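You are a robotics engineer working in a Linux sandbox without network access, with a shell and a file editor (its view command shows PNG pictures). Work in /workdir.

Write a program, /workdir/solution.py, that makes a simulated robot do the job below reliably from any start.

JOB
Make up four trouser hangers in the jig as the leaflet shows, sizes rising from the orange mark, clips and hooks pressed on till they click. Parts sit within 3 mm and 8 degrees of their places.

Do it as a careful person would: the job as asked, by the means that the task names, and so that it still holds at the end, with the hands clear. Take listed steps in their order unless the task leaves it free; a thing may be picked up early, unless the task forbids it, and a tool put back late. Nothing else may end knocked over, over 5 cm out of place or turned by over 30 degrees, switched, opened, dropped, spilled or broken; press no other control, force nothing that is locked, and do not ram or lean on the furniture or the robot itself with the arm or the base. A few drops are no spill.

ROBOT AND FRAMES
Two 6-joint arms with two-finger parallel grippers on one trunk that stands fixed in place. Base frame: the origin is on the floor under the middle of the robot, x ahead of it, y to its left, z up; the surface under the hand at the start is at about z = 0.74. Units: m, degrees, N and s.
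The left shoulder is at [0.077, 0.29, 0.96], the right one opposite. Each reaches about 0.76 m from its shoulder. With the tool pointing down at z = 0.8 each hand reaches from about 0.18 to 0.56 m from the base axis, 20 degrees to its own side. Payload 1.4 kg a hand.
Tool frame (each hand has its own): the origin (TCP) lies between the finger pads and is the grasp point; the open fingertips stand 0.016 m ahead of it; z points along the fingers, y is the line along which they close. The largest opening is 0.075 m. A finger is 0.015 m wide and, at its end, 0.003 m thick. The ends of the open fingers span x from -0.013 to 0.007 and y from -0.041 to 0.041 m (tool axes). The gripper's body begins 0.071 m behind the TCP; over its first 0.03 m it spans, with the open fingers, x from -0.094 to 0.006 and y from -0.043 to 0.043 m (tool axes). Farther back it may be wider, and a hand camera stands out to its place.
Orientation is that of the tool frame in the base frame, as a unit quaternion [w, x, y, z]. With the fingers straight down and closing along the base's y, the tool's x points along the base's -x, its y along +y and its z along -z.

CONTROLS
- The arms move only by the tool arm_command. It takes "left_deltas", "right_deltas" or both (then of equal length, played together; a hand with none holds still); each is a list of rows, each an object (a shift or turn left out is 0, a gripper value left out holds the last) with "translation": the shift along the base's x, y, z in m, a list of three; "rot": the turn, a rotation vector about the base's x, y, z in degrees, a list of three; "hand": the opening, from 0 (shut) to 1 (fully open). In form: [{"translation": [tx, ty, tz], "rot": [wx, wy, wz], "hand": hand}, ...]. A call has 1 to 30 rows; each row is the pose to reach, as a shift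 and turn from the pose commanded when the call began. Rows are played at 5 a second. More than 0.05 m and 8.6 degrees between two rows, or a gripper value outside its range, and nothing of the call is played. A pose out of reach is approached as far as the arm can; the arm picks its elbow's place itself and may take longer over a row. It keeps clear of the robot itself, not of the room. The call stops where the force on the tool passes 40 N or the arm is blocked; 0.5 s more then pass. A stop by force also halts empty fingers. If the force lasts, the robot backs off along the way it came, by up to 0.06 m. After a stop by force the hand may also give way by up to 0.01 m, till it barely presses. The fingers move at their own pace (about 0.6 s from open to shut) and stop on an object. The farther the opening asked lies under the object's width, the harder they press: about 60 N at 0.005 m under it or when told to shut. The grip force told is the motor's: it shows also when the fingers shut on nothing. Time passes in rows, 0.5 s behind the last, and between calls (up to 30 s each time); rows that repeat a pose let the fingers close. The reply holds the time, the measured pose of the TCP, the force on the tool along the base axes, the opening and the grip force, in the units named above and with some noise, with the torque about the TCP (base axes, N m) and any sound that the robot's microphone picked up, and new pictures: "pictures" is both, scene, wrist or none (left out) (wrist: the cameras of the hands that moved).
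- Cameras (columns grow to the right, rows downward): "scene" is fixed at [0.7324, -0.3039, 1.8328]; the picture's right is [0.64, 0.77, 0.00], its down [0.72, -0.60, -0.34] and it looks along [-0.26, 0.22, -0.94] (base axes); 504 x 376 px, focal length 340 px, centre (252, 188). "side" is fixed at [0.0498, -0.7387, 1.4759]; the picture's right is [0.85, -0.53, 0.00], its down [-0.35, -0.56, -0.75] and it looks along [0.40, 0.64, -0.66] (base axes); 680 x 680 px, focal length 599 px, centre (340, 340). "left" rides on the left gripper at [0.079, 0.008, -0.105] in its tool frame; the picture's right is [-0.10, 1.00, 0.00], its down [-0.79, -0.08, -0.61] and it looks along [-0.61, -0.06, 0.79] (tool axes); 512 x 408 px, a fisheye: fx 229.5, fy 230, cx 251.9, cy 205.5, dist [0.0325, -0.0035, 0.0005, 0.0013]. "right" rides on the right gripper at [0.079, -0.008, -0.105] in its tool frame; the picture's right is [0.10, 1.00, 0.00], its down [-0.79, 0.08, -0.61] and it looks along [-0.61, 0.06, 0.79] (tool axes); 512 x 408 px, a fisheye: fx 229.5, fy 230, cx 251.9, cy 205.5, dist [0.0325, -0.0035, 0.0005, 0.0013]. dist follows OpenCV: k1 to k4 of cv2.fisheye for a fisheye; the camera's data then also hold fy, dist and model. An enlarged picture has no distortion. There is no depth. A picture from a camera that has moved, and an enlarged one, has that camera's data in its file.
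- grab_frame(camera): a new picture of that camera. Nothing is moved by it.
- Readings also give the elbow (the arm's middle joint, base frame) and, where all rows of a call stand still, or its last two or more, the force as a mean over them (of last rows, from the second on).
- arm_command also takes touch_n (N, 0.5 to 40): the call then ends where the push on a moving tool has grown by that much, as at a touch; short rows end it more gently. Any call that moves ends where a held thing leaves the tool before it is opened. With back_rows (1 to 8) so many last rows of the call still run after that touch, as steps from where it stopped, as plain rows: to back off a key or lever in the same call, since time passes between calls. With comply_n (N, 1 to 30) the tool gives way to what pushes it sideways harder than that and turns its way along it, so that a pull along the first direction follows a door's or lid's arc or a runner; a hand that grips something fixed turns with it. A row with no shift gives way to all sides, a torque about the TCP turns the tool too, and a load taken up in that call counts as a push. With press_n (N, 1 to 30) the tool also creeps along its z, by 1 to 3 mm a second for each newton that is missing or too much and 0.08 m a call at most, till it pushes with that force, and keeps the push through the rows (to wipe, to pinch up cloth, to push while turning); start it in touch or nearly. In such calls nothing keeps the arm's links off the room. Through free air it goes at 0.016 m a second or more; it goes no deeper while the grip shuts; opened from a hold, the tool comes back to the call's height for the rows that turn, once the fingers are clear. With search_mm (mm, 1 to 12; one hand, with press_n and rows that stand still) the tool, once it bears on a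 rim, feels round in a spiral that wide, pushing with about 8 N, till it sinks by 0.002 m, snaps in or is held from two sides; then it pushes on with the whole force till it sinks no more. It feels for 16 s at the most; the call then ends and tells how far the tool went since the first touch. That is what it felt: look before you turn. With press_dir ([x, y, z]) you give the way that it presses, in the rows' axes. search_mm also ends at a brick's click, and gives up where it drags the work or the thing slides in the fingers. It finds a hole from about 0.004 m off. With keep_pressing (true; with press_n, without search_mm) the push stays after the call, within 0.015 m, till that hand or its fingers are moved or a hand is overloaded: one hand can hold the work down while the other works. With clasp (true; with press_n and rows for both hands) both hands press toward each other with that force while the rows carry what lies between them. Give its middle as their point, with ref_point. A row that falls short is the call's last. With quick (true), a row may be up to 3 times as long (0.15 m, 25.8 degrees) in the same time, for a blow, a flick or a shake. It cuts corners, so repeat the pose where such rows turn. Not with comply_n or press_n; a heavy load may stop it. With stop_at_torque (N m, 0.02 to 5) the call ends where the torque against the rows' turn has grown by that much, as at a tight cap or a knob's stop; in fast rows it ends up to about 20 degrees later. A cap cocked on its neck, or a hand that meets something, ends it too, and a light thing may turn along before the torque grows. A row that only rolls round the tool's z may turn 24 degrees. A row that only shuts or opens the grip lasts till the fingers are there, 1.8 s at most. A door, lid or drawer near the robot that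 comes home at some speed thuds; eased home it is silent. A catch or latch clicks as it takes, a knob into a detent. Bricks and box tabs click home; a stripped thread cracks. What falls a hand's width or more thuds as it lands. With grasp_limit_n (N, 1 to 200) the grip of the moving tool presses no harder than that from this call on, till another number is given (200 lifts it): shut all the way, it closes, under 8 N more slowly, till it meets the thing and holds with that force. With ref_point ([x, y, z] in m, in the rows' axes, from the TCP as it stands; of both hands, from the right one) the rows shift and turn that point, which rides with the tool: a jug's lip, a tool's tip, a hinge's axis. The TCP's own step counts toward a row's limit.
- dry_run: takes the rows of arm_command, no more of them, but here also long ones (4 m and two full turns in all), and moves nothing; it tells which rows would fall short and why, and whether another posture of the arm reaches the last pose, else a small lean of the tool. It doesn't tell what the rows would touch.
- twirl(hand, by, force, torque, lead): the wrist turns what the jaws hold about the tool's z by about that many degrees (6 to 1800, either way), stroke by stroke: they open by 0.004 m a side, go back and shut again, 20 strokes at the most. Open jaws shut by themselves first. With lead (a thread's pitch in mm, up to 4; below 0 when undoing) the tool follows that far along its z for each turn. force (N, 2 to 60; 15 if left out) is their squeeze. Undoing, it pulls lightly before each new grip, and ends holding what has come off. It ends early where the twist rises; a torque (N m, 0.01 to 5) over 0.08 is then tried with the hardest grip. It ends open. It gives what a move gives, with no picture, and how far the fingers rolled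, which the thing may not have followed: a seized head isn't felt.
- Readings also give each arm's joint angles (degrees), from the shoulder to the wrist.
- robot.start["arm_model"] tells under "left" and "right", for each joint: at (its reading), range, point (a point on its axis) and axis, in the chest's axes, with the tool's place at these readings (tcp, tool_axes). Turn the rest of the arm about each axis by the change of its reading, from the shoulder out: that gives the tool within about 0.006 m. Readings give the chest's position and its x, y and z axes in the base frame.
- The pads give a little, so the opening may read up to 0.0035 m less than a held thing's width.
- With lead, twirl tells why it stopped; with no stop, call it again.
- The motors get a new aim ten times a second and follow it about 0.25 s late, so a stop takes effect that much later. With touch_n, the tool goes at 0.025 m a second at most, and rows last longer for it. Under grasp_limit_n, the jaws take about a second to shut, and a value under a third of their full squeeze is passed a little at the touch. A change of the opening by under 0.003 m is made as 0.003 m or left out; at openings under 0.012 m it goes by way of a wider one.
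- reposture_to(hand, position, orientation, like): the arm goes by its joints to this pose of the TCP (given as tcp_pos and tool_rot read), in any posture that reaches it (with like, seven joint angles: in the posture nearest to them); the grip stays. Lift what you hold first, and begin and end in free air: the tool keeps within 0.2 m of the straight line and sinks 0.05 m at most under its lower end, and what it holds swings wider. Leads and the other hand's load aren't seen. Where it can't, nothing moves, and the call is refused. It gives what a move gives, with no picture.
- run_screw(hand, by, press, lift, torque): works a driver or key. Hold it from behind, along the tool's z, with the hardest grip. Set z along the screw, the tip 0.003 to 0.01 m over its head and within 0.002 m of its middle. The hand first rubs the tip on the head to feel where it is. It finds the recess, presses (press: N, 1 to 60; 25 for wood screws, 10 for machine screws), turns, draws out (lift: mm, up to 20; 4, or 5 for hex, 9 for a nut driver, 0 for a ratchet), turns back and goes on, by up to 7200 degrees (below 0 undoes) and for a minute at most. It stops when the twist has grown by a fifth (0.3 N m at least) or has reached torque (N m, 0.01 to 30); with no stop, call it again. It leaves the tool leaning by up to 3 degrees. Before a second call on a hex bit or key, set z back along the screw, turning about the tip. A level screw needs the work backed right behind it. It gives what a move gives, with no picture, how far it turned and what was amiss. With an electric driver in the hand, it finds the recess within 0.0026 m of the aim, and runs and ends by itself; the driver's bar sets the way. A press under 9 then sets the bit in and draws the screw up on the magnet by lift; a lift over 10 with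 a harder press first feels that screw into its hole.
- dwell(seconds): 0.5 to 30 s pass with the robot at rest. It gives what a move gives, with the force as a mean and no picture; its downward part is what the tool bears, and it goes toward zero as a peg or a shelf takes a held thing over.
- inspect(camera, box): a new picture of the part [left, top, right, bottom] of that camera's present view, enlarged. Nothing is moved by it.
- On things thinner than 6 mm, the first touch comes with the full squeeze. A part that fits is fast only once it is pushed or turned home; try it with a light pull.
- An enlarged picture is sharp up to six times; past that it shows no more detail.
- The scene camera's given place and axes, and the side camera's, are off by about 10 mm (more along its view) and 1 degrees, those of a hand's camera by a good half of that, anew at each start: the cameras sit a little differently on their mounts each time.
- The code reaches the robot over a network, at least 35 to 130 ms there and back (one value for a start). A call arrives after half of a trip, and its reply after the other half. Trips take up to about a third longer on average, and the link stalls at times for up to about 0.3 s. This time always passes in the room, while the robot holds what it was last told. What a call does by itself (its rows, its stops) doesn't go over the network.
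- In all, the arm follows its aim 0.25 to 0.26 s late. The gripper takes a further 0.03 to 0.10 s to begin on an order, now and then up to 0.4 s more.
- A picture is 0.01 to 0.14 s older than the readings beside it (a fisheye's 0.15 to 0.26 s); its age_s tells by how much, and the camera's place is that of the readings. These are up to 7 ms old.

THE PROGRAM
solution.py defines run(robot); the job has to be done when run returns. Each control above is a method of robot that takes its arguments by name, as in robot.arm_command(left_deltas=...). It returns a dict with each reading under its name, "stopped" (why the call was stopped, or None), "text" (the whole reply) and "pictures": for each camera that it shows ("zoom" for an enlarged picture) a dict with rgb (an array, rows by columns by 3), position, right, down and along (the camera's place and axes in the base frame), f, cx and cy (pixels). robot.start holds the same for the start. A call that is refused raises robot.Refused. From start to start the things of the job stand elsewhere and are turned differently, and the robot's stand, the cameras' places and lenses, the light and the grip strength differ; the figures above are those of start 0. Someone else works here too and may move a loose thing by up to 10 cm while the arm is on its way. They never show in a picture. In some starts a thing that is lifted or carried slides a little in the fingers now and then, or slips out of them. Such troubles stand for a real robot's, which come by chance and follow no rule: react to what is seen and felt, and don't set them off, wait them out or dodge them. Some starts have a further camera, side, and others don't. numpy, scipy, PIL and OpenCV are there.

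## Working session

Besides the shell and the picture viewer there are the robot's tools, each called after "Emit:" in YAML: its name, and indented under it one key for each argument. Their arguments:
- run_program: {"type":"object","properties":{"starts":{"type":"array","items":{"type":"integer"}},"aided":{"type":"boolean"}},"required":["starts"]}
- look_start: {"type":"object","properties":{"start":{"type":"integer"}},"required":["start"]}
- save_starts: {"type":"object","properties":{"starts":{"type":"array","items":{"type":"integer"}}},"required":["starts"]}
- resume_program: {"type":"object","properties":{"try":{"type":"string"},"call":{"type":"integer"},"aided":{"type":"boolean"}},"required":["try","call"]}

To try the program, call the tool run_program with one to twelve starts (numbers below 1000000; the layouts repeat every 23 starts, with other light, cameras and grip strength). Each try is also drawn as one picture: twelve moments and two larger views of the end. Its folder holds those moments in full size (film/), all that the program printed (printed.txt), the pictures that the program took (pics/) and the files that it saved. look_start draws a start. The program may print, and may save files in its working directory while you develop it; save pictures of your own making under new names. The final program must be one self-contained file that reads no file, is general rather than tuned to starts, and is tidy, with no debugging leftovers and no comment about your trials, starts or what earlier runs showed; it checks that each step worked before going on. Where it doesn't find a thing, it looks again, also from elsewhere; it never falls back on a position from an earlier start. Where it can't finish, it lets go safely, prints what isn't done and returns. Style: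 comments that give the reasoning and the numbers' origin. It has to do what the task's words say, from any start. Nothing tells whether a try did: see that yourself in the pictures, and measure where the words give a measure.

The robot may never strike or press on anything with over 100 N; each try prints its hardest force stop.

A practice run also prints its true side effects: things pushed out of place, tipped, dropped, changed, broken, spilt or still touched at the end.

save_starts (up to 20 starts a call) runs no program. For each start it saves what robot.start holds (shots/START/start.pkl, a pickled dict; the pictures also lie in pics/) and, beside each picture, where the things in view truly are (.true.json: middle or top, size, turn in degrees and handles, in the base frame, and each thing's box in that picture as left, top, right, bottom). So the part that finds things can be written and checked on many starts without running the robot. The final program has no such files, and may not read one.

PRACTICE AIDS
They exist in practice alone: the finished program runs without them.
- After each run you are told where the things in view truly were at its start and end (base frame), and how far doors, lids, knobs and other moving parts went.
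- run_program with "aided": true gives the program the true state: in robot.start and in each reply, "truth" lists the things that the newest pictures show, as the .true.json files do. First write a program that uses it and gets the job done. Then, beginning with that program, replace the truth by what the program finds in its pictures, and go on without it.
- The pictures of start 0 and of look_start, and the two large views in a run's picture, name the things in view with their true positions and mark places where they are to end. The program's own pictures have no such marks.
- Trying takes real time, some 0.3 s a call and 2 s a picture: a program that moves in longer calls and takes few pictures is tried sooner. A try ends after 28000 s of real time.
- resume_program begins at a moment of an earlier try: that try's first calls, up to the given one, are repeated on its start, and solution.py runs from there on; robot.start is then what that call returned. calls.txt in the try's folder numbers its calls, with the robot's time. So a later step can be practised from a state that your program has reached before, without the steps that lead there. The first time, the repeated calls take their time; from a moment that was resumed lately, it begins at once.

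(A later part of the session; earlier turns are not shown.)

```bash
cd /workdir; cat src/plan.py src/route.py
```

```text
# ---------------------------------------------------------------- room for the hands
def hand_skin():
    """Points on a shut hand, the side each moves to as it opens, and the room each needs."""
    groups = []
    for s, finger in zip((-1, 1), FINGERS):
        tip = np.vstack([finger.pieces[0], np.array(box((-3.5, 5.5), (0, s * 2.5), (16,))) / 1000])
        groups += [(skin([piece], mm / 1000), s) for piece, mm in zip([tip, *finger.pieces[1:]], (3, 6, 10, 11))]
    body = [box((-94, 6), (-43, 43), (-90, -71)), box((-94, -70), (-22, 22), (-110, -90)),
            lathe([(29, -90), (29, -195)], 12, (-44, 0)), box((-16, 76), (-8, 8), (-129, -120)),
            [(x, y, z) for y in (-19, 19) for x, z in ((70, -123), (84, -138), (101, -125), (88, -109))]]
    groups.append((skin([np.array(p) / 1000 for p in body], 0.011), 0))
    points = np.vstack([p for p, _ in groups])
    sides = np.concatenate([np.full(len(p), s) for p, s in groups])
    # The fingertips are placed to a millimetre; the hand's tilt adds to that farther back.
    return points, sides[:, None] * [0, 0.5, 0], 0.0006 + 0.045 * np.linalg.norm(points - [0.002, 0, 0.016], axis=1)


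HAND, HAND_SIDES, HAND_ROOM = hand_skin()
TIPS = HAND[:, 2] > 0.012
HAND_CORNERS = np.array([(*p, 1000) for p in box((-94, 6), (-43, 43), (-80, -190)) + [(101, 0, -125)]]) / 1000
JIG_SKIN = np.vstack([skin([p], 0.0025) for p in JIG.pieces if p[:, 2].max() > 0.005]
                     + [skin([np.array(p) / 1000], 0.0025) for s in (-1, 1) for p in (
                         box((s * 169 - 20, s * 170 - 20), (-430, 430), (-10, 0)), box((-190, 150), (s * 429, s * 430), (-10, 0)))])


def hand_points(T, opening):
    return apply(T, HAND + opening * HAND_SIDES)


def link_centres(side, q):
    """Centres of 50 mm balls that cover the arm from the shoulder to the wrist motors."""
    points, axes, _ = chain(side, q)
    forearm = points[2] + rz(q[0]) @ ry(q[1] + q[2]) @ [-0.06, 0, 0.04]
    return np.vstack([np.linspace(points[1], points[2], 6)[1:], np.linspace(forearm, points[3], 6),
                      points[4], points[4] - 0.045 * axes[4]])


def from_plate(points):
    """Distances from the plate that the arms stand on."""
    x, y, z = points.T
    return np.linalg.norm(np.maximum([x - 0.15, np.abs(y) - 0.48, np.abs(z - 0.83) - 0.04], 0), axis=0)


def in_sight(eye, target):
    """Whether a camera sees a place, and 2 cm round it, past the robot's plate."""
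    return PLATE.first_hit(eye, target[None] - 0.02 * X)[0] > 1


def from_body(points):
    """The least distance of some points from the robot's plate, the arms' feet and the mast."""
    x, y, z = points.T
    feet = np.hypot(np.hypot(x - 0.06, np.abs(y) - 0.3), np.maximum(z - 0.96, 0)) - 0.058
    return min(from_plate(points).min(), feet.min(), np.hypot(np.maximum(x, 0), y).min() - 0.062)


def berth(side, q, opening=0.035):
    """How much nearer the robot would let an arm come to its body: as dry_run tells, it keeps 16 mm."""
    joints, _, T = chain(side, q)
    hand, balls = hand_points(T, opening), link_centres(side, q)
    return min(from_body(hand), from_body(balls[-2:]) - 0.024, from_plate(balls[6:-2]).min() - 0.045,
               cdist(np.linspace(joints[1], joints[2], 6), hand[::3]).min() - 0.046) - 0.016


def may_push(arm, T, force):
    """Whether the robot accepts the aim that pushes down with this force; it lies well beyond the tool's pose T."""
    q = arm.posture(T)
    aim = q + force * arm.give(q)
    return berth(arm.side, q) > 0.012 and berth(arm.side, aim) > 0.004 and leeway(aim) > -2


class Space:
    """Everything that a hand must keep off: the ground, the furniture, the fixture and some parts."""

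    def __init__(self, jig, parts, but=None):
        # What lies on the table is in front of the leaflet's foot.
        self.jig, self.foot = jig, max(0.2, apply(inv(jig), but.centre())[0] + 0.045 if but else 0)
        parts = [part for part in parts if part is not but]
        self.tree = cKDTree(np.vstack([apply(jig, JIG_SKIN)] + [apply(p.T, p.kind.skin) for p in parts]), balanced_tree=False)

    def gaps(self, points, most=0.025):
        local = apply(inv(self.jig), points)
        z = points[:, 2]
        # The leaflet leans back behind the board, and odds and ends lie to its left.
        leaflet = (z - TABLE_TOP - 2.2 * (local[:, 0] - np.where(np.abs(local[:, 1] + 0.04) < 0.29, self.foot, 0.26))) / 2.4
        clutter = np.maximum(0.53 - local[:, 1], z - TABLE_TOP - 0.06)
        return np.minimum.reduce([self.tree.query(points, distance_upper_bound=most)[0],
                                  z - ground(self.jig, points), leaflet, clutter, from_plate(points) - 0.002])

    def room(self, T, opening):
        return (self.gaps(hand_points(T, opening), 0.016) - HAND_ROOM).min()


def arms_apart(a, qa, b, qb):
    """The room between one arm's links and the other's links and hand, and the other way round."""
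    balls = [link_centres(arm.side, q) for arm, q in ((a, qa), (b, qb))]
    hands = [hand_points(fk(arm.side, q), 0.05)[::6] for arm, q in ((a, qa), (b, qb))]
    return min(cdist(*balls).min() - 0.1, cdist(balls[0], hands[1]).min() - 0.055, cdist(balls[1], hands[0]).min() - 0.055)


# ---------------------------------------------------------------- grasps
class Hold:
    """A place to grip a part (mm): between two faces along `axis`, or, if round, anywhere across it.

    At need it may be taken as far off as `span`. With `fitting` it serves to put the part in its place.
    """

    def __init__(self, centre, span, axis, width, cost, fitting=False, round_=False, squares_up=False):
        self.centre, self.span = np.array(centre) / 1000, np.array(span) / 1000
        self.axis, self.width = unit(axis), width / 1000
        self.cost, self.fitting, self.round, self.squares_up = cost, fitting, round_, squares_up


BARS.holds = [Hold((0, 0, 32), (0, 0, 4), Z, 12, 0, fitting=True, round_=True)] + \
    [Hold((0, y, 12), (0, 6, 3), X, 7, 0.5, fitting=True) for y in (-26, 26)] + \
    [Hold((0, y, 9), (0, 9, 0), Z, 18, 0.5) for y in (-45, -28, 28, 45)]
CLIPS.holds = [Hold((0, 0, 45), (6, 0, 5), Y, 22, 0, fitting=True, squares_up=True)] + \
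    [Hold((0, 0, z), span, axis, width, 0.2, squares_up=True)
     for z in (10, 24) for span, axis, width in (((6, 0, 7), Y, 22), ((0, 7, 7), X, 17))] + \
    [Hold((0, 0, 28), (5, 6, 0), Z, 56, 2.5, squares_up=True)]
for each in MARKERS:
    each.holds = [Hold((0, 0, 9), (0, 0, 4), Z, 22, 0, fitting=True, round_=True),
                  Hold((0, 0, 8), (7, 7, 0), Z, 16, 1, squares_up=True)]
# A hook is held by the very top of its collar, or the fingertips would stand on the marker before it clicks.
HOOKS.holds = [Hold((0, 0, 26.7), (0, 0, 0.5), Z, 15, 0, fitting=True, round_=True)] + \
    [Hold((0, 0, LOOP_Z), (0, 0, 0), rx(a * DEG) @ Y, 44, 0.5) for a in (-10, 5, 20, 35, 50)] + \
    [Hold((0, *at), (0, 0, 0), X, 4, 1.2) for at in WIRE[3:-1:3]]
# A curved wire that is pinched in its own plane may roll over between the pads, so it costs more.
HOOKS.holds += [Hold((0, *(a + b) / 2), (0, 0, 0), (0, *(b - a)), 4, 2.5, round_=True) for a, b in zip(WIRE[::2], WIRE[1::2])]
# With the loop between the fingers the hand can only lean along the bar. Across the loop it leans, and reaches, ahead.
HOOKS.holds += [Hold((0, 0, LOOP_Z), (0, 0, 0), Y, 44, 2.5, fitting=True)]


class Grasp:
    """The tool at T, opened so far, about to take a hold; `grip` is the tool's pose in the part's frame then."""

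    def __init__(self, arm, hold, T, grip, opening, cost):
        self.arm, self.hold, self.T, self.grip, self.opening, self.cost = arm, hold, T, grip, opening, cost


def closings(hold, T, may_turn=False):
    """Directions to close along, each with the turn that the fingers give the part, and a cost."""
    axis = T[:3, :3] @ hold.axis
    level = unit(np.cross(axis, UP)) if abs(axis[2]) < 0.97 else unit(np.cross(axis, X))
    if hold.round:
        return [(rot(axis * a * DEG) @ level, np.eye(3), 0) for a in range(0, 360, 15)]
    turns = [(np.zeros(3), 0)]
    if hold.squares_up and may_turn:
        turns += [(s * 16 * DEG * about, 1) for s in (-1, 1) for about in (level, np.cross(axis, level))]
    return [(s * rot(turn) @ axis, rot(turn), cost) for turn, cost in turns for s in (-1, 1)]


# Where a hold is pinched, in the tool's frame: 7 mm from the fingers' ends.
PINCH = np.array([0.0005, 0, 0.0085])


def bite(point):
    """How far inside the outline of a finger pad a point of the tool's frame lies."""
    x, z = point[0], point[2]
    return min(0.007 - x, 0.0155 - z, (0.0212 - x - z) / 1.41, (x + 0.0055 + 0.83 * (0.0145 - z)) / 1.3)


def strain(ease):
    """A cost for postures near a limit."""
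    return 1.5 * np.maximum(0, 1 - ease / 14) ** 2


def awkwardness(arm, tools, least=3, fitting=False):
    """The cost of working with the tool at these poses: least with level fingers and a slight lean.

    At a lean of 53 degrees the hand camera is level with the fingertips and no longer sees into the jig.
    """
    ease = arm.ease(tools, shifted(tools, (0.046 if fitting else 0.04) * UP))
    lean = np.arctan2(-tools[..., 2, 0], -tools[..., 2, 2]) / DEG
    ahead = (tools[..., 0, :] @ HAND_CORNERS.T).min(-1)
    cost = 5 * tools[..., 2, 1] ** 2 + ((lean - 15) / 50) ** 2 + strain(ease) + ramp(ahead, 0.19, 0.15)
    if fitting:
        cost = np.where(lean < 58, cost + (np.maximum(lean - 28, 0) / 14) ** 2, np.inf)
    return np.where((ease > least) & (np.abs(tools[..., 2, 1]) < 0.55) & (np.abs(lean - 20) < 65 - 3 * least), cost, np.inf)


def own_room(kind, grip, opening):
    """The room between the hand and the part that it is round."""
    return (kind.tree.query(hand_points(grip, opening), distance_upper_bound=0.012)[0] - np.minimum(HAND_ROOM, 0.003)).min()


def checked(arm, kind, T, space, hold, centre, tool, squared, cost):
    """The grasp near `tool` for which there is room, lifted clear of the ground if need be; else None."""
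    lift = max((ground(space.jig, tips) + 0.0013 - tips[:, 2]).max()
               for tips in (hand_points(tool, hold.width + extra)[TIPS] for extra in (0, 0.009)))
    for more in (0, 0.002, 0.004):
        at = shifted(tool, (max(lift, 0) + more) * UP)
        depth = bite(apply(inv(at), centre))
        if depth < 0.001:
            break
        if own_room(kind, inv(squared) @ at, hold.width + 0.005) < 0:
            continue
        room = space.room(at, hold.width + 0.009)
        if room < -0.004:
            break
        if room > 0 and space.room(at, hold.width) > 0:
            # The aim that holds the soft arm in a pose can lie a centimetre nearer to the body than the pose itself.
            spare = min(berth(arm.side, arm.posture(shifted(at, up * UP)), hold.width + 0.018) for up in (0, 0.03))
            if not spare > 0:
                break
            beside = (space.tree.query(hand_points(at, hold.width + 0.009), distance_upper_bound=0.016)[0] - HAND_ROOM).min()
            cost += 5 * ramp(spare, 0.014, 0) + 2 * ramp(beside, 0.004, 0)
            for extra, dearer in ((0.018, 0), (0.013, 0.3), (0.009, 0.8)):
                opening = hold.width + extra
                if own_room(kind, inv(T) @ at, opening) > 0 and (extra < 0.01 or space.room(at, opening + 0.003) > 0):
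                    return Grasp(arm, hold, at, inv(squared) @ at, opening, cost + dearer + 0.5 * max(0, 4.5 - depth * 1000))
    return None


LEANS = np.array([pose(ry(-a * DEG)) for a in range(-30, 72, 5)])


def grasps(arm, kind, T, space, fitting=False, onward=None, each=2, dice=None):
    """Ways for an arm to hold a part that is at T, roughly the best first, `each` to a closing direction or else all.

    `onward` tells what grips (the tool's poses in the part's frame) would cost afterwards.
    With `dice` the holds are varied at random, to find a way at the end of the reach or in a tight corner.
    """
    def vary(by):
        return np.asarray(by) * (dice.uniform(-1, 1, 3) if dice else 0.0)

    options, seated = [], fitting and not onward
    for hold in kind.holds:
        for y, turn, cost in closings(hold, T, not seated) if hold.fitting or not fitting else ():
            askew = rot(vary([8 * DEG] * 3))
            y, centre = askew @ y, apply(T, hold.centre + vary(hold.span))
            if abs(y[2]) < 0.55:
                down = unit(y[2] * y - UP)
                tools = (pose(np.c_[np.cross(y, down), y, down] @ rot(vary([0, 2.5 * DEG, 0])), centre) @ LEANS
                         @ pose(None, -np.abs(vary([0.003, 0, 0.004])) - PINCH))
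                squared, taken = T if hold.round else turned(T, askew @ turn, centre), []
                costs = hold.cost + cost + awkwardness(arm, tools, 1 if dice else 3, seated) + (3 if dice else 0)
                if onward and np.isfinite(costs).any():
                    costs += onward(inv(squared) @ tools)
                options += [(costs[k], k, taken, (hold, centre, tools[k], squared)) for k in np.nonzero(np.isfinite(costs))[0]]
    for cost, k, taken, option in sorted(options, key=lambda o: o[0]):
        if not each or (len(taken) < each and all(abs(k - other) > 2 for other in taken)):
            grasp = checked(arm, kind, T, space, *option, cost)
            if grasp:
                taken.append(k)
                yield grasp


def last_resorts(arms, kind, T, space):
    dice = np.random.default_rng(0)
    for _ in range(150):
        for arm in arms:
            yield from grasps(arm, kind, T, space, dice=dice)


def best(found, count):
    return sorted(itertools.islice(found, count), key=lambda f: f.cost)


for each in KINDS:
    each.tree = cKDTree(each.skin)
    each.twins = np.array([pose(rz(a * DEG)) for a in range(0, 360, 360 if each is HOOKS else 10 if each in MARKERS else 180)])


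def setting(kind, held, places, space, slack=0.0):
    """The best way to lower a held part into one of these poses without changing the grip; else None.

    With `slack` less room will do, and at need the part may go in as far askew as its seat allows.
    """
    arm, width = held.arm, held.hold.width
    tries = [(places, 0, 25)]
    if slack:
        shares = np.unique(np.array(box(*[np.linspace(-1, 1, 5)] * 3)) * (kind.entry.askew > 0), axis=0)
        tries.append((np.array([nudged(T, np.r_[0, 0, 0, share * kind.entry.askew]) for share in shares for T in places]),
                      np.repeat((shares ** 2).sum(1), len(places)), 200))
    for poses, dearer, most in tries:
        tools = poses @ held.grip
        costs = awkwardness(arm, tools, 1.8 if slack else 3, True) + dearer
        for k in np.argsort(costs)[:most]:
            if (np.isfinite(costs[k]) and space.room(tools[k], width + 0.009) > -slack
                    and may_push(arm, tools[k], kind.entry.push)
                    and all(space.room(shifted(tools[k], up * UP), width) > -slack for up in (0.008, 0.016, 0.025))):
                return Grasp(arm, held.hold, tools[k], held.grip, width + 0.009, costs[k])
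    return None


def passes(kind, held, wanted, slack=0.0):
    """Of the wanted grasps, those that a second hand can take while the first one holds the part."""
    width = held.hold.width
    tree = cKDTree(np.vstack([hand_points(backed(held.grip, back), width + extra)
                              for back, extra in ((0, 0), (0, 0.01), (0.02, 0.01))]), balanced_tree=False)
    need = 0.003 + 2.5 * HAND_ROOM - slack
    for grasp in wanted:
        opening = grasp.hold.width + 0.014
        for grip in kind.twins @ grasp.grip:
            if all((tree.query(hand_points(backed(grip, back), gap)[::step], distance_upper_bound=0.03)[0] > need[::step]).all()
                   and (not back or own_room(kind, backed(grip, back), gap) > 0)
                   for back, gap, step in ((0, opening, 12), (0, grasp.hold.width, 1), (0, opening, 1),
                                           (0.012, opening, 2), (0.025, opening, 2))):
                yield Grasp(grasp.arm, grasp.hold, None, grip, opening, grasp.cost)


TURNS = np.array([pose(R) for R in Rotation.random(1500, random_state=0).as_matrix()])


def station(kind, giver, taker, space, start, dice=None):
    """Where to hand over a part that comes from `start`, and at what cost. With `dice` the choice is varied.

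    In case it should fall, the part stays low, away from the table's edge and on its own side of the jig.
    """
    def roomy_at(place):
        hands = [(g.arm, backed(place @ g.grip, back)) for back in (0, 0.045) for g in (giver, taker)]
        points = np.vstack([apply(place, kind.coarse)] + [hand_points(T, 0.05)[::8] for _, T in hands])
        if space.gaps(points).min() < 0.022:
            return False
        postures = [(arm, arm.posture(T)) for arm, T in hands]
        return (all(arms_apart(*postures[0], *other) > 0.01 for other in postures[1::2])
                and all(berth(arm.side, q, 0.06) > 0.015 for arm, q in postures))

    spots = np.array(box((-0.11, -0.06, 0), (-0.22, 0, 0.22), (0.07, 0.11, 0.18)))
    x, y, z = spots.T
    risks = 10 * (z - 0.07) + 9 * np.maximum(-0.04 - x, 0) + 1.2 * (y * apply(inv(space.jig), start)[1] < 0) + 2 * (y == 0)
    risks += 3 * dice.random(len(spots)) if dice else 0
    found, least = None, np.inf
    for risk, spot in sorted(zip(risks, apply(space.jig, spots)), key=lambda o: o[0]):
        if risk + 0.2 > least:
            break
        places, costs = shifted(TURNS @ pose(None, -kind.centre), spot), np.full(len(TURNS), risk)
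        for grasp in (giver, taker):
            tools = places @ grasp.grip
            ease = grasp.arm.ease(tools, backed(tools, 0.045))
            keep = (ease > 5) & ((tools[:, 2] @ HAND_CORNERS.T).min(1) > BOARD_TOP + 0.01)
            places, costs = places[keep], (costs + strain(ease / 1.5))[keep]
        for k in np.argsort(costs)[:6]:
            if costs[k] < least and roomy_at(places[k]):
                found, least = places[k], costs[k]
    return found, least

# ---------------------------------------------------------------- from where a part lies to where it belongs
class Step:
    """What to do next with a held part, and the cost of all that remains."""

    def __init__(self, cost=np.inf, what=None, grasp=None, place=None):
        self.cost, self.what, self.grasp, self.place = cost, what, grasp, place

    def __lt__(self, other):
        return self.cost < other.cost


def grips_in_air(arm, kind):
    """Grasps from all sides, for a hand that only holds a part while the other takes it anew."""
    for hold in kind.holds:
        for y, _, _ in closings(hold, np.eye(4))[::6 if hold.round else 1]:
            for lean in range(0, 360, 30) if hold.cost < 2 else ():
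                z = rot(y * lean * DEG) @ unit(np.cross(y, X if abs(y[0]) < 0.9 else Y))
                grip = pose(np.c_[np.cross(y, z), y, z], hold.centre) @ pose(None, -PINCH)
                if own_room(kind, grip, hold.width + 0.005) > 0:
                    yield Grasp(arm, hold, None, grip, None, hold.cost)


def free_spots(space, arms, radius):
    """The 40 spots beside the jig that come nearest to having so much room, within these arms' reach, and their costs."""
    spots = apply(space.jig, [(x, y, 0) for x in np.arange(-0.16, 0.13, 0.02) for y in np.arange(-0.36, 0.39, 0.02)
                              if x < -0.145 or abs(y) > 0.16])
    spots = spots[spots[:, 0] > 0.27]
    reach = sum(np.maximum(np.linalg.norm((spots - BASE[arm.side])[:, :2], axis=1) - 0.46, 0) for arm in arms)
    costs = 8 * reach + 100 * np.maximum(radius - space.tree.query(spots + 0.03 * UP)[0], 0)
    keep = np.argsort(costs)[:40]
    return spots[keep], costs[keep]


class Route:
    """Plans the grasps that take a part to `goal`: directly, from hand to hand, or by laying it down."""

    def __init__(self, arms, part, goal, space, failed, dice):
        kind, self.start = part.kind, part.centre()
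        self.arms, self.kind, self.space, self.places = arms, kind, space, goal @ kind.twins
        self.failed, self.dice = failed, dice
        self.finals = {arm: self.last_grasps(arm, goal) for arm in arms}

    def last_grasps(self, arm, goal):
        """Grasps with which an arm can fit the part: a varied choice or, at the end of its reach, all there are."""
        for each in (4, None):
            found = grasps(arm, self.kind, goal, self.space, fitting=True, each=each)
            found = best((g for g in found if may_push(arm, g.T, self.kind.entry.push + 5)), 30)
            if len(found) > 7:
                break
        return found

    def surcharge(self, grasp):
        """A grasp costs more for each one like it that has failed."""
        return 2 * sum(f.arm is grasp.arm and f.hold is grasp.hold and np.linalg.norm(f.grip - grasp.grip) < 0.6 for f in self.failed)

    def ranked(self, found):
        return sorted((Grasp(g.arm, g.hold, g.T, g.grip, g.opening, g.cost + self.surcharge(g)) for g in found), key=lambda g: g.cost)

    def directly(self, held, slack=0.0):
        end = held.hold.fitting and setting(self.kind, held, self.places, self.space, slack)
        return Step(end.cost, 'fit', end) if end else Step()

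    def by_hand(self, held, again=False, slack=0.0, limit=np.inf):
        other, = (arm for arm in self.arms if arm is not held.arm)
        if self.kind in MARKERS or not self.finals[held.arm if again else other]:
            return Step()
        wanted = self.ranked(self.finals[other])
        if again:
            wanted = sorted(grips_in_air(other, self.kind), key=lambda g: g.cost + 3 * self.dice.random())
        steps = [Step()]
        for taker in itertools.islice(passes(self.kind, held, wanted, slack), 40 if again else 10):
            if 2.5 * (1 + again) + taker.cost > min(limit, min(steps).cost) or len(steps) > 3:
                break
            rest = self.by_hand(taker).cost if again else 0
            if rest < np.inf:
                place, cost = station(self.kind, held, taker, self.space, self.start, self.dice if len(self.failed) > 1 else None)
                steps += [Step(2 + taker.cost + cost + rest, 'pass', taker, place)] * (place is not None)
        return min(steps)

    def resting_places(self):
        """Poses in which the part could be let go on a free spot of the board, and their costs."""
        spots, spot_costs = free_spots(self.space, self.arms, 0.06)
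        places, costs = [], []
        for R, cost in self.kind.releases:
            for yaw in range(0, 360, 20):
                T = pose(rz(yaw * DEG) @ R) @ pose(None, -self.kind.centre)
                lift = 0.0005 - apply(T, self.kind.shape.corners)[:, 2].min()
                places += [shifted(T, spot + lift * UP) for spot in spots]
                costs += list(spot_costs + cost)
        return np.array(places), np.array(costs)

    def layings(self, held):
        """Ways to lay a held part down on a free spot, the easiest first."""
        places, costs = self.resting_places()
        costs = costs + awkwardness(held.arm, places @ held.grip) + self.dice.random(len(costs))
        arm, opening, space = held.arm, held.hold.width + 0.012, self.space
        order = [k for k in np.argsort(costs)[:600] if np.isfinite(costs[k])]
        # Where the hand itself would touch the board first, the part has to fall the last few millimetres.
        for fall, k in itertools.product((0.001, 0.004, 0.009, 0.016), order):
            tool, points = shifted(places[k] @ held.grip, fall * UP), apply(places[k], self.kind.coarse)
            if (hand_points(tool, opening)[:, 2] - HAND_ROOM > BOARD_TOP).all() and space.tree.query(points)[0].min() > 0.007 \
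                    and np.allclose(ground(space.jig, points), BOARD_TOP) and space.room(tool, opening) > 0 \
                    and berth(arm.side, arm.posture(tool), opening) > 0.012:
                yield Step(8 + costs[k] + 200 * fall, 'lay', Grasp(arm, held.hold, tool, held.grip, opening, 0), places[k])

    def by_table(self, held):
        """Lay the part down so that, if possible, the next grasp leads to the goal."""
        steps = [Step()]
        for step in itertools.islice(self.layings(held), 8):
            onward = self.first_grasp(come_to_rest(self.kind, step.place, self.space.jig), may_lay=False).cost
            steps.append(Step(step.cost + min(onward, 20), 'lay', step.grasp, step.place))
            if onward < 1.5 * len(steps):
                break
        return min(steps)

    def next_step(self, held):
        """The part is in the hand, a little off what was planned: allow for that."""
        step = self.directly(held, 0.0015)
        step.cost += self.surcharge(held)
        for again, worth in ((False, 5), (True, 9)):
            if step.cost > worth:
                step = min(step, self.by_hand(held, again, 0.002, step.cost))
        return step if step.cost < 14 else min(step, self.by_table(held))

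    def first_grasp(self, T, may_lay=True, must_lay=False):
        """How to take up the part from the pose T."""
        kind, space, steps = self.kind, self.space, [Step()]
        for arm in self.arms if not must_lay else ():
            found = grasps(arm, kind, T, space, fitting=True, each=None, onward=lambda grips: awkwardness(arm, self.places[:, None] @ grips, fitting=True).min(0))
            for grasp in self.ranked(best(found, 40)):
                if grasp.cost < min(steps).cost:
                    steps.append(Step(grasp.cost + self.directly(grasp).cost, 'fit', grasp))
        if min(steps).cost < 3.5:
            return min(steps)
        picks = self.ranked(g for arm in self.arms for g in best(grasps(arm, kind, T, space, each=4 if kind in MARKERS else 2), 25))
        picks = picks or self.ranked(best(last_resorts(self.arms, kind, T, space), 10))
        for again in (False, True) if not must_lay else ():
            for grasp in picks[:8] if again else picks:
                left = min(steps).cost - grasp.cost
                if left > (7 if again else 3):
                    steps.append(Step(grasp.cost + self.by_hand(grasp, again, limit=left).cost, 'pass', grasp))
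        if may_lay and min(steps).cost == np.inf:
            steps += [Step(grasp.cost + next(self.layings(grasp), Step()).cost, 'lay', grasp) for grasp in picks[:12]]
        return min(steps)


def come_to_rest(kind, T, jig):
    """Where a part will be after it is let go at T, just above the board."""
    part = Part(kind, T)
    if kind in MARKERS and T[2, 2] > 0.7:
        part.T = turned(T, rot(unit(np.cross(T[:3, 2], UP)) * math.acos(min(T[2, 2], 1))), part.centre())
    part.let_rest(jig)
    return part.T


for each in BARS, CLIPS, HOOKS:
    each.releases = [(rot(np.cross(R[:, 2], UP) * tilt * DEG) @ R, cost + abs(tilt) / 10) for tilt in (0, -15, 15)
                     for R, cost in [(ON_FACE, 0), (ON_BACK, 0)] + [(ON_SIDE, 1), (ON_SIDE.T, 1)] * (each is CLIPS)]
# A marker that is let go within 54 degrees of upright (11 mm radius, middle 8 mm up) rocks on to its end.
for each in MARKERS:
    each.releases = [(ry(tilt * DEG) @ rz(spin * DEG), cost) for tilt, cost in ((0, 0), (15, 0.3), (30, 0.8), (90, 4))
                     for spin in range(0, 360 if tilt else 1, 30)]
```

```bash
cd /workdir; cat src/job.py src/main.py
```

```text
# ---------------------------------------------------------------- handling the parts
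class Lost(Trouble):
    """A part is not where it was thought to be."""

    def __init__(self, part, how):
        super().__init__(f'a {part.kind.name} {how}')
        self.part = part


def refit(view, part):
    """Fit a part within its doubt or, if that is clearly better, within three times as much. Tells whether it is seen."""
    near, far = (Part(part.kind, part.T, part.cov * wider).match(view) for wider in (1, 9))
    winner = far if far.score > max(near.score + 0.05, 0.42) else near
    say('fit', part.kind.name, np.round([100 * near.score, 100 * far.score]), (winner.centre() - part.centre()) * 1000, pose_error(winner.T, part.T)[3:] / DEG, tag=1); shot(view, [winner], None)  #D
    part.score = winner.score
    if part.score > 0.3:
        part.adopt(winner, view)
    return part.score > 0.3


class Handler(Cell):
    def __init__(self, robot):
        super().__init__(robot)
        self.failed = []

    def way_out(self, arm, T, opening, length=0.045):
        """The shift by which an open hand at T gets clear with the most room; it also comes in that way."""
        space, back, options = self.space(), -T[:3, 2], [(1, 0.02 * UP)]
        level = unit(back * [1, 1, 0] + 0.3 * T[:3, 0] * [1, 1, 0])
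        for cost, way in enumerate((unit(UP + back), UP, back, unit(back - T[:3, 0]), unit(level + 0.2 * UP), unit(0.2 * UP - level))):
            end = shifted(T, length * way)
            if arm.ease(end) > 0 and berth(arm.side, arm.posture(end)) > -0.002:
                room = min(space.room(shifted(T, share * length * way), opening) for share in (0.15, 0.3, 0.5, 0.75, 1))
                free = space.gaps(hand_points(end, opening)).min()
                options.append((0.0001 * cost - min(room, 0.002) - 0.1 * min(free, 0.015), length * way))
        return min(options, key=lambda o: o[0])[1]

    def watch(self, arm, part):
        """Refit a part to a new picture of a hand camera, taking the camera's place as right."""
        view = arm.look(apply(part.T, part.shape.corners), 0.012)
        view.screens += self.screens(arm, part)
        return refit(view, part)

    def carried(self, arm):
        arm.load.T = arm.tool() @ inv(arm.held.grip)
        return arm.load

    def check_grip(self, arm, mm=2.0, degrees=4.0):
        """Is the part still in the fingers, and how does it sit?"""
        part = self.carried(arm)
        part.doubt((mm, 0.5, mm), degrees, arm.tool()[:3, :3], apply(arm.tool(), PINCH))
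        if arm.get('finger_gap') < 0.0008:
            arm.load = None
            raise Lost(part, 'has left the fingers')
        if not self.watch(arm, part) or part.score < 0.38:
            self.find_in_fingers(arm, part)
        if part.score < 0.3:
            self.set_down_unseen(arm)
            raise Lost(part, 'could not be made out in the fingers')
        arm.held.grip = inv(part.T) @ arm.tool()

    def find_in_fingers(self, arm, part):
        """Try every way that a part can have swung about the pinch, rolled between the pads or slid down."""
        pinch, axes = apply(arm.tool(), PINCH), arm.tool()[:3, :3]
        about = [axes[:, 1]] + [part.T[:3, :3] @ arm.held.hold.axis] * arm.held.hold.round
        poses = [turned(part.T, rot(axis * angle * DEG), pinch) for axis in about for angle in range(-120, 121, 12)]
        poses += [shifted(part.T, -down * (UP - axes[2, 1] * axes[:, 1])) for down in (0.005, 0.01, 0.015)]
        view = arm.look(np.vstack([apply(T, part.kind.coarse[::9]) for T in poses]), 0.005)
        view.screens += self.screens(arm, part)
        tries = [Part(part.kind, T) for T in poses]
        for each in tries:
            each.doubt((2.5, 0.7, 2.5), 7, axes, pinch)
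            each.match(view)
        winner = max(tries, key=lambda p: p.score)
        say('NOTE swung', round(100 * winner.score), pose_error(winner.T, part.T) * U); shot(view, [winner], 'swung')  #D
        if winner.score > max(part.score + 0.06, 0.38):
            part.adopt(winner, view)

    def set_down_unseen(self, arm):
        """Let go of a part, however it hangs, low over the freest spot of the board."""
        space, options = self.space(), []
        for spot, cost in zip(*free_spots(space, [arm], 0.1)):
            tools = np.concatenate([pose(rz(yaw * DEG) @ DOWN, spot + 0.03 * UP) @ LEANS[6:14] for yaw in range(-90, 91, 30)])
            costs = cost + awkwardness(arm, tools) + np.linalg.norm(tools - arm.tool(), axis=(1, 2))
            options += zip(costs, tools)
        T = next((T for _, T in sorted(options, key=lambda o: o[0]) if space.room(T, 0.04) > 0.004), None)
        if T is None:
            raise Trouble('there is no free spot to lay a part on')
        self.travel(arm, arm.joints_for(shifted(T, 0.08 * UP)))
        with contextlib.suppress(Trouble):
            arm.line(T, touch_n=8)
        self.let_go(arm, arm.get('finger_gap') + 0.02)

    def close_on(self, part, grasp, T):
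        arm = grasp.arm
        if arm.reach(T):
            arm.settle(T, 0.0011, 2)
        if np.linalg.norm(pose_error(arm.tool(), T)[:3]) > 0.004:
            raise Trouble('the hand did not get to its grasp')
        # A hard squeeze would roll a curved wire over.
        gap = arm.close(13 if grasp.hold.width < 0.005 and grasp.hold.round else 50)
        say('closed', gap, grasp.hold.width, pose_error(arm.tool(), T) * U, arm.get('wrist_force'))  #D
        # The pads give by up to 3.5 mm.
        if not max(grasp.hold.width - 0.0045, 0.0008) < gap < grasp.hold.width + 0.003:
            raise Trouble('the fingers did not close on the part as planned')
        arm.load, arm.held = part, grasp

    def pick(self, part, grasp):
        arm, planned = grasp.arm, part.T
        self.failed.append(grasp)
        self.travel(arm, arm.joints_for(shifted(grasp.T, self.way_out(arm, grasp.T, grasp.opening))), grasp.opening)
        part.doubt((1.5, 1.5, 0.8), 0.7 if part.kind is BARS else 1.5)
        # Behind the robot's plate, or white on white at a grazing angle, the view from above has to do.
        if in_sight(arm.camera()[:3, 3], part.centre()) and not self.watch(arm, part) and (part.score < 0.15 or part.troubles < 2):
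            raise Trouble(f'a {part.kind.name} is hard to see') if self.examine(part) else Lost(part, 'is not where it was')
        if part.T[:3, 2] @ planned[:3, 2] < 0.95:
            self.failed.pop()
            raise Trouble(f'a {part.kind.name} lies otherwise than was thought')
        moved = part.T @ inv(planned)
        yaw = 0 if grasp.hold.round and abs(planned[2, :3] @ grasp.hold.axis) > 0.9 else math.atan2(moved[1, 0], moved[0, 0])
        self.close_on(part, grasp, pose(rz(yaw) @ grasp.T[:3, :3], apply(moved, grasp.T[:3, 3])))
        arm.line(shifted(arm.tool(), (0.035 if in_sight(arm.camera()[:3, 3], part.centre()) else 0.12) * UP))
        self.check_grip(arm, 2, 1.5 if part.kind is BARS else 4)
        self.failed.pop()

    def hand_over(self, giver, step):
        grasp, taker, part = step.grasp, step.grasp.arm, giver.load
        self.failed.append(grasp)
        self.travel(giver, giver.joints_for(step.place @ giver.held.grip))
        self.travel(taker, taker.joints_for(self.carried(giver).T @ backed(grasp.grip, 0.035)), grasp.opening)
        part.doubt(2.5, 2)
        if not self.watch(taker, part) or part.score < 0.36:
            raise Trouble('the part is not seen in the other hand')
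        self.close_on(part, grasp, part.T @ grasp.grip)
        giver.load = None
        giver.grip(giver.held.hold.width + 0.012)
        giver.line(backed(giver.tool(), 0.04))
        self.check_grip(taker)
        self.failed.pop()

    def let_go(self, arm, opening):
        self.carried(arm)
        arm.load = None
        arm.grip(opening)
        with contextlib.suppress(Trouble):
            arm.line(shifted(arm.tool(), self.way_out(arm, arm.tool(), opening)))

    def lay_down(self, arm, step):
        part = arm.load
        self.travel(arm, arm.joints_for(shifted(step.grasp.T, 0.035 * UP)))
        arm.line(step.grasp.T)
        self.let_go(arm, step.grasp.opening)
        part.T = come_to_rest(part.kind, part.T, self.jig)

    def recover(self, trouble):
        """After a step has gone wrong: free the empty hands, see what the others hold, and find what is lost."""
        lost = [trouble.part] if isinstance(trouble, Lost) else []
        for arm in self.arms:
            if arm.load:
                try:
                    self.check_grip(arm)
                except Lost as loss:
                    lost.append(loss.part)
        for arm in self.arms:
            if not arm.load:
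                self.back_off(arm)
        for part in lost:
            self.parts.remove(part)
            self.search(part.centre())

    def back_off(self, arm):
        """Take an empty hand out from among things."""
        other = self.other(arm)
        opening = arm.get('finger_gap') + 0.01 * (arm.get('grip_force') > 5)
        arm.grip(opening)
        if other.load and np.linalg.norm(arm.tool()[:3, 3] - other.tool()[:3, 3]) < 0.15:
            arm.line(backed(arm.tool(), 0.035 if arm.ease(backed(arm.tool(), 0.035)) > 0 else 0))
        elif self.space().gaps(hand_points(arm.tool(), opening)).min() < 0.008:
            arm.line(shifted(arm.tool(), self.way_out(arm, arm.tool(), opening)))


# ---------------------------------------------------------------- the job
class Entry:
    """How a kind of part goes into its seat.

    At `mouth` mm above the seat it would strike a rim if it were off, and at `drop` mm the hand stops lowering it.
    `doubt` is how far off the aim may be and `catch` how much the fit forgives: across and along the bar (mm),
    and about the upright (degrees). It may go in turned by `askew` degrees about the jig's axes.
    The hand that brings it has to be able to `push` with so many newtons.
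    """

    def __init__(self, mouth, drop, doubt, catch, askew, push=5, clicks=False):
        self.mouth, self.drop, self.askew, self.push = mouth / 1000, drop / 1000, np.array(askew) * DEG, push
        self.clicks = clicks
        self.doubt, self.catch = (np.array(v) * [0.001, 0.001, DEG] for v in (doubt, catch))


BARS.entry = Entry(12, 0, (1.2, 1.5, 1.2), (2, 2, 1), (1, 4, 0))
# The fingers would stand on the bar's bumps, so a clip slides the last 10 mm by itself.
CLIPS.entry = Entry(41, 10, (2.2, 0, 0), (1.8, 9, 9), (5, 2.5, 1.5), clicks=True)
HOOKS.entry = Entry(14, 1.5, (1.3, 1.3, 0), (0.9, 0.9, 90), (2.5, 2.5, 3.5), push=40, clicks=True)
for each in MARKERS:
    each.entry = Entry(17, 2.5, (1.3, 1.3, 0), (1, 1, 90), (3, 3, 0))


class Seat:
    """A place in the jig (mm in its frame), and the part that has been fitted there."""

    def __init__(self, name, kind, jig, place, bar=None):
        self.name, self.kind, self.bar, self.part, self.steps = name, kind, bar, None, 0
        self.T = jig @ pose(None, np.array(place) / 1000)

    def offset(self, part):
        """How far a part's middle is from its place (m), and by what angle it is turned."""
        T = nearest(self.T @ self.kind.twins, part.T)
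        turn = pose_error(part.T, T)[3:] * [1, 1, self.kind not in MARKERS]
        return np.linalg.norm(part.centre() - apply(T, self.kind.centre)), np.linalg.norm(turn)

    def holds(self, part):
        """The job allows 3 mm and 8 degrees; the pictures add up to 2 mm, and a clip yet to be pressed stands 1 mm high."""
        distance, angle = self.offset(part)
        return distance < 0.005 and angle < 7 * DEG


def seats_of(jig):
    """All seats in the leaflet's order. Within a step the far hanger comes first, as the hands lean toward the robot.

    The orange mark is at the jig's near edge; the sizes are yellow 2Y, green 4Y, blue 6Y and red 8Y.
    """
    slots = {4: 90, 3: 30, 2: -30, 1: -90}
    bars = {n: Seat(f'bar {n}', BARS, jig, (x, 0, 40)) for n, x in slots.items()}
    return [*bars.values(),
            *(Seat(f'{side} clip {n}', CLIPS, jig, (x, y, 17.5), bars[n]) for side, y in (('left', 75), ('right', -75)) for n, x in slots.items()),
            *(Seat(MARKERS[n - 1].name, MARKERS[n - 1], jig, (x, 0, 61), bars[n]) for n, x in slots.items()),
            *(Seat(f'hook {n}', HOOKS, jig, (x, 0, 64), bars[n]) for n, x in slots.items())]


class Job(Handler):
    def __init__(self, robot):
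        super().__init__(robot)
        self.seats = []

    def loose(self):
        return [p for p in self.parts if all(p is not seat.part for seat in self.seats)]

    def route(self, part, seat):
        return Route(self.arms, part, shifted(seat.T, part.kind.entry.drop * UP), self.space(part), self.failed, self.dice)

    def pick_cost(self, part, space):
        return min((g.cost for arm in self.arms for g in best(grasps(arm, part.kind, part.T, space), 4)), default=20)

    def choose(self, seat):
        """The loose part for a seat: one that lies in its way, else the easiest."""
        def cost(part):
            return self.pick_cost(part, self.space(part)) + 2 * part.troubles - 100 * (seat.offset(part)[0] < 0.03)

        for _ in range(3):
            choice = [p for p in self.loose() if p.kind is seat.kind]
            if choice:
                return min(choice, key=cost)
            self.search()
        raise DeadEnd(f'no {seat.kind.name} is to be found')

    def take_up(self, part, seat, must_lay=False):
        """Look at a part and pick it up so that it can go on to its seat, unless it is there after all."""
        part.troubles += 1
        if not self.examine(part):
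            raise Lost(part, 'is not where it was')
        if seat.holds(part) and not part.kind.entry.clicks:
            seat.part, part.T = part, seat.T
            return
        step = self.route(part, seat).first_grasp(part.T, must_lay=must_lay)
        if not step.what:
            raise Trouble(f'no hand can take a {part.kind.name} as it lies')
        say('route', step.what, round(step.cost, 1), desc(step.grasp))  #D
        self.pick(part, step.grasp)
        part.troubles -= 1

    def bring_out(self):
        """Move parts out from behind the jig that could not be reached over the hangers later."""
        for part in self.loose():
            own = [seat for seat in self.seats if seat.kind is part.kind]
            later = Space(self.jig, [Part(seat.kind, seat.T) for seat in self.seats[:self.seats.index(own[-1])]], part)
            cost = self.pick_cost(part, later)
            behind = cost == 20 and abs(apply(inv(self.jig), part.centre())[1]) < 0.2
            if behind or (cost > 4 and self.pick_cost(part, Space(self.jig, [], part)) < cost - 1.5):
                say('=== bring out', part.kind.name, round(cost, 1))  #D
                for _ in range(3):
                    try:
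                        if not self.holder():
                            self.take_up(part, own[0], must_lay=True)
                        self.put_aside(self.holder(), own[0])
                        break
                    except Trouble as trouble:
                        self.cope(trouble)
                        if part not in self.parts:
                            break

    def put_aside(self, arm, seat):
        part = arm.load
        step = self.route(part, seat).by_table(arm.held)
        if not step.what:
            self.set_down_unseen(arm)
            raise Lost(part, 'had to be let go anyhow')
        self.lay_down(arm, step)

    def holder(self):
        return next((arm for arm in self.arms if arm.load), None)

    def cope(self, trouble):
        for _ in range(3):
            say('TROUBLE', trouble, tag=2)  #D
            try:
                return self.recover(trouble)
            except Trouble as more:
                trouble = more

    def fill_seats(self):
        """Take step after step, each from what is seen and felt then, until every seat has its part."""
        last = None
        while seat := next((s for s in self.seats if not s.part), None):
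            if seat is not last:
                say('===', seat.name)  #D
                self.failed.clear()
            last = seat
            seat.steps += 1
            if seat.steps > 30:
                raise DeadEnd(f'the {seat.name} could not be fitted')
            try:
                self.advance(seat)
            except Trouble as trouble:
                self.cope(trouble)

    def advance(self, seat):
        dump(self, seat)  #D
        arm = self.holder()
        if not arm:
            self.take_up(self.choose(seat), seat)
        elif arm.load.kind is not seat.kind:
            self.put_aside(arm, next(s for s in self.seats if s.kind is arm.load.kind))
        else:
            step = self.route(arm.load, seat).next_step(arm.held)
            say('step', step.what, round(step.cost, 1), step.what and desc(step.grasp))  #D
            if step.what == 'fit':
                self.fit(arm, seat, step.grasp)
            elif step.what == 'pass':
                self.hand_over(arm, step)
            elif step.what == 'lay':
                self.lay_down(arm, step)
            else:
                self.put_aside(arm, seat)

    def find_jig_again(self, arm):
        """The board lies loose on the table. Tells whether the jig is seen elsewhere, and moves the map with it."""
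        view = arm.look(apply(self.jig, JIG_CORNERS), 0.03)
        view.screens += [self.carried(arm)]
        fixture = Thing(JIG, self.jig)
        for wider in (6, 1):
            fixture.cov = spread((2 * wider, 2 * wider, 1), (0.2, 0.2, 0.5 * wider))
            quality = Fit(fixture).observe(view, fixture, need=0.2, most=600)
        say('NOTE jig again', round(quality, 2), pose_error(fixture.T, self.jig) * U); shot(view, [fixture], 'again')  #D
        if quality > 0.4:
            move = levelled(fixture.T, BOARD_TOP) @ inv(self.jig)
            self.jig = move @ self.jig
            for each in self.parts + self.seats:
                each.T = move @ each.T
        return quality > 0.4

    def aim(self, arm, seat, place):
        """The tool pose that puts the held part in its seat, turned as `place` is, from pictures taken just above."""
        part = self.carried(arm)
        view = self.sight_jig(arm, surprise=14) or self.sight_jig(arm, surprise=14)
        if not view and self.find_jig_again(arm):
            raise Trouble('the board has shifted')
        # What the calibration leaves over, in this posture, is made up for by moving the goal.
        here = arm.camera() @ inv(view.T) if view else np.eye(4)
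        self.check_grip(arm, 1, 0.7 if part.kind is BARS else 1.5)
        mouth = apply(seat.T, part.kind.entry.mouth * UP)
        if seat.bar:
            # The marker hides the neck from a hook, but sits on it within 0.4 mm.
            under = next(s for s in self.seats if s.bar is seat.bar and s.kind in MARKERS) if part.kind is HOOKS else seat.bar
            target = Part(under.kind, here @ under.T)
            target.doubt((0.6, 0.9, 0.4), (0.1, 0.5, 0.15))
            reach = 0.035 if under.kind is BARS else 0.015
            view = arm.look(mouth + [[0, -reach, -0.015], [0, reach, -0.015], [0, 0, 0.005]], 0.012)
            view.screens += self.screens(arm, under.part)
            if not refit(view, target):
                under.part = None
                raise Trouble(f'the {under.name} is not seen in its seat')
            here = nearest([target.T, target.flipped()], under.T) @ inv(under.T)
        T = pose(place[:3, :3], seat.T[:3, 3] + apply(here, mouth) - mouth) @ arm.held.grip
        if np.linalg.norm(pose_error(T, arm.tool())[3:]) > 3.5 * DEG:
            raise Trouble(f'a {part.kind.name} has turned in the fingers')
        return T

    def thread(self, arm, T):
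        """Lower the held part toward the tool pose T. Where it stands on a rim, lift it and try the likeliest spot left."""
        entry, goal = arm.load.kind.entry, T @ inv(arm.held.grip)
        spots = np.vstack([np.zeros(3), self.dice.normal(size=(400, 3)) * 1.3])
        chances = np.exp(-0.5 * (spots ** 2) @ (entry.doubt > 0))
        spots *= entry.doubt

        def off():
            return pose_error(self.carried(arm).T, goal)

        for attempt in range(6):
            x, y, yaw = spots[np.argmax(chances)]
            aimed = nudged(goal, np.array([x, y, 0, 0, 0, yaw])) @ arm.held.grip
            above = shifted(aimed, (entry.mouth + 0.004) * UP)
            arm.line(above)
            arm.settle(above, entry.catch[0] / 2, 5)
            arm.line(shifted(aimed, entry.mouth * UP))
            tried, free = off()[[0, 1, 5]], arm.get('wrist_force')[2]
            if math.hypot(tried[0] - x, tried[1] - y) > 0.0045:
                raise Trouble(f'a {arm.load.kind.name} is kept off its seat')
            # Two steps: in a stiff posture 8 mm would push so hard on a rim that the part turns in the fingers.
            for _ in range(2):
                if arm.get('wrist_force')[2] < free + 4 or off()[2] < entry.mouth - 0.0025:
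                    arm.line(shifted(arm.tool(), -0.004 * UP))
            say('hop', np.array([x * 1000, y * 1000, yaw / DEG]), tried * [1000, 1000, 57], round(1000 * (off()[2] - entry.mouth), 1), arm.get('wrist_force'))  #D
            # On a rim the arm's give lets the reading sink by 2 mm, with some 5 N.
            if off()[2] > entry.mouth - 0.0045 and arm.load.kind in MARKERS and attempt % 2:
                arm.line(shifted(aimed, (entry.mouth - 0.001) * UP))
                arm.feel()
                say('felt', off() * U, arm.get('wrist_force'))  #D
            if off()[2] < entry.mouth - 0.0045:
                arm.reach(shifted(aimed, entry.drop * UP))
                say('down', off() * U, arm.get('wrist_force'))  #D
                if off()[2] < entry.drop + 0.004:
                    return
            arm.line(shifted(above, 0.003 * UP))
            if arm.load.kind is HOOKS:
                self.check_grip(arm, 0.4, 2)
            chances *= 1 - 0.9 * np.exp(-0.5 * (((spots - tried) / entry.catch) ** 2).sum(1))
        raise Trouble(f'a {arm.load.kind.name} does not go in')

    def fit(self, arm, seat, grasp):
        part, entry, clicks = arm.load, seat.kind.entry, self.link.clicks
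        self.failed.append(grasp)
        self.travel(arm, arm.joints_for(shifted(grasp.T, (entry.mouth - entry.drop + 0.012) * UP)))
        self.thread(arm, self.aim(arm, seat, grasp.T @ inv(grasp.grip)))
        for _ in range(2 * (part.kind is HOOKS)):
            if self.link.clicks == clicks:
                arm.press(apply(inv(arm.held.grip), (0, 0, 0.018)))
        self.let_go(arm, grasp.opening)
        part.T = nearest(seat.T @ part.kind.twins, part.T)
        for attempt in range(4 if part.kind is CLIPS else 1):
            if self.link.clicks == clicks:
                self.check_seat(arm, seat, part)
                if part.kind is CLIPS:
                    arm = self.press_clip(arm, seat, attempt)
        if entry.clicks and self.link.clicks <= clicks:
            raise Trouble(f'the {seat.name} has not clicked')
        seat.part, part.T = part, seat.T

    def check_seat(self, arm, seat, part):
        part.doubt((1.2, 1.5, 1.5), (0.7, 1, 0.5) if part.kind is BARS else (2, 2, 4))
        if not (self.watch(arm, part) and seat.holds(part)) and not self.examine(part):
            raise Lost(part, 'is not in its seat')
        say('seated', np.array(seat.offset(part)) * [1000, 57])  #D
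        if not seat.holds(part):
            raise Trouble(f'the {seat.name} is not well seated')

    def press_clip(self, last, seat, attempt):
        """Push a clip home with shut fingertips, which wedge between its two tabs. Tells which arm did it."""
        tip, others = np.array([0.001, 0, 0.016]), Space(self.jig, [s.part for s in self.seats if s.part])
        tools = np.concatenate([pose(rz(yaw * DEG) @ DOWN, apply(seat.T, (0, 0, 0.053))) @ LEANS for yaw in range(-60, 61, 15)])
        tools, options = tools @ pose(None, -tip), []
        for arm in self.arms:
            costs = (awkwardness(arm, tools, 0) + 0.5 * np.abs(tools[:, 0, 1]) + 0.3 * np.linalg.norm(tools - arm.tool(), axis=(1, 2))
                     + 1.5 * (arm is not last) + attempt * self.dice.random(len(tools)))
            options += [(cost, arm, T) for cost, T in zip(costs, tools) if np.isfinite(cost)]
        for _, arm, T in sorted(options, key=lambda o: o[0]):
            if others.room(T, 0) > 0 and may_push(arm, T, 45):
                break
        else:
            raise Trouble('there is no room to press a clip')
        touching = next(up for up in np.arange(0.015, -0.02, -0.0005)
                        if CLIPS.tree.query(hand_points(inv(seat.T) @ shifted(T, up * UP), 0))[0].min() < 0.0012)
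        self.travel(arm, arm.joints_for(shifted(T, (touching + 0.018) * UP)), 0)
        arm.settle(shifted(T, (touching + 0.006) * UP), 0.001)
        arm.line(shifted(T, (touching - 0.001) * UP))
        say('poke', round(touching * 1000, 1), desc(Grasp(arm, CLIPS.holds[0], T, 0, 0, 0)), arm.get('wrist_force'))  #D
        arm.press(tip)
        with contextlib.suppress(Trouble):
            arm.line(shifted(T, (touching + 0.025) * UP))
        return arm

    def hangers_in_place(self):
        """A last look at each bar. What has clicked is fast on it, and the hook keeps the marker on."""
        for seat in self.seats[:4]:
            with contextlib.suppress(Trouble):
                if not (self.examine(seat.part) and seat.holds(seat.part)):
                    seat.part = None
        return all(seat.part for seat in self.seats)

    def make_up(self):
        self.get_ready()
        self.seats = seats_of(self.jig)
        self.bring_out()
        self.fill_seats()
        while not self.hangers_in_place():
            self.fill_seats()

    def leave(self):
        """Lay down what is still held and draw both hands back."""
        for arm in self.arms * 2:
            try:
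                if arm.load:
                    self.put_aside(arm, next(s for s in self.seats if s.kind is arm.load.kind))
                self.stand_by(arm)
            except Trouble as trouble:
                print(f'While drawing the {arm.side} hand back: {trouble}.')


def run(robot):
    job = Job(robot)
    try:
        job.make_up()
        print('Four hangers are made up.')
    except (Trouble, DeadEnd) as trouble:
        missing = ', '.join(seat.name for seat in job.seats if not seat.part) or 'all of the job'
        print(f'Stopped, as {trouble}. Not done: {missing}.')
    job.leave()
    final_look(job)  #D
```

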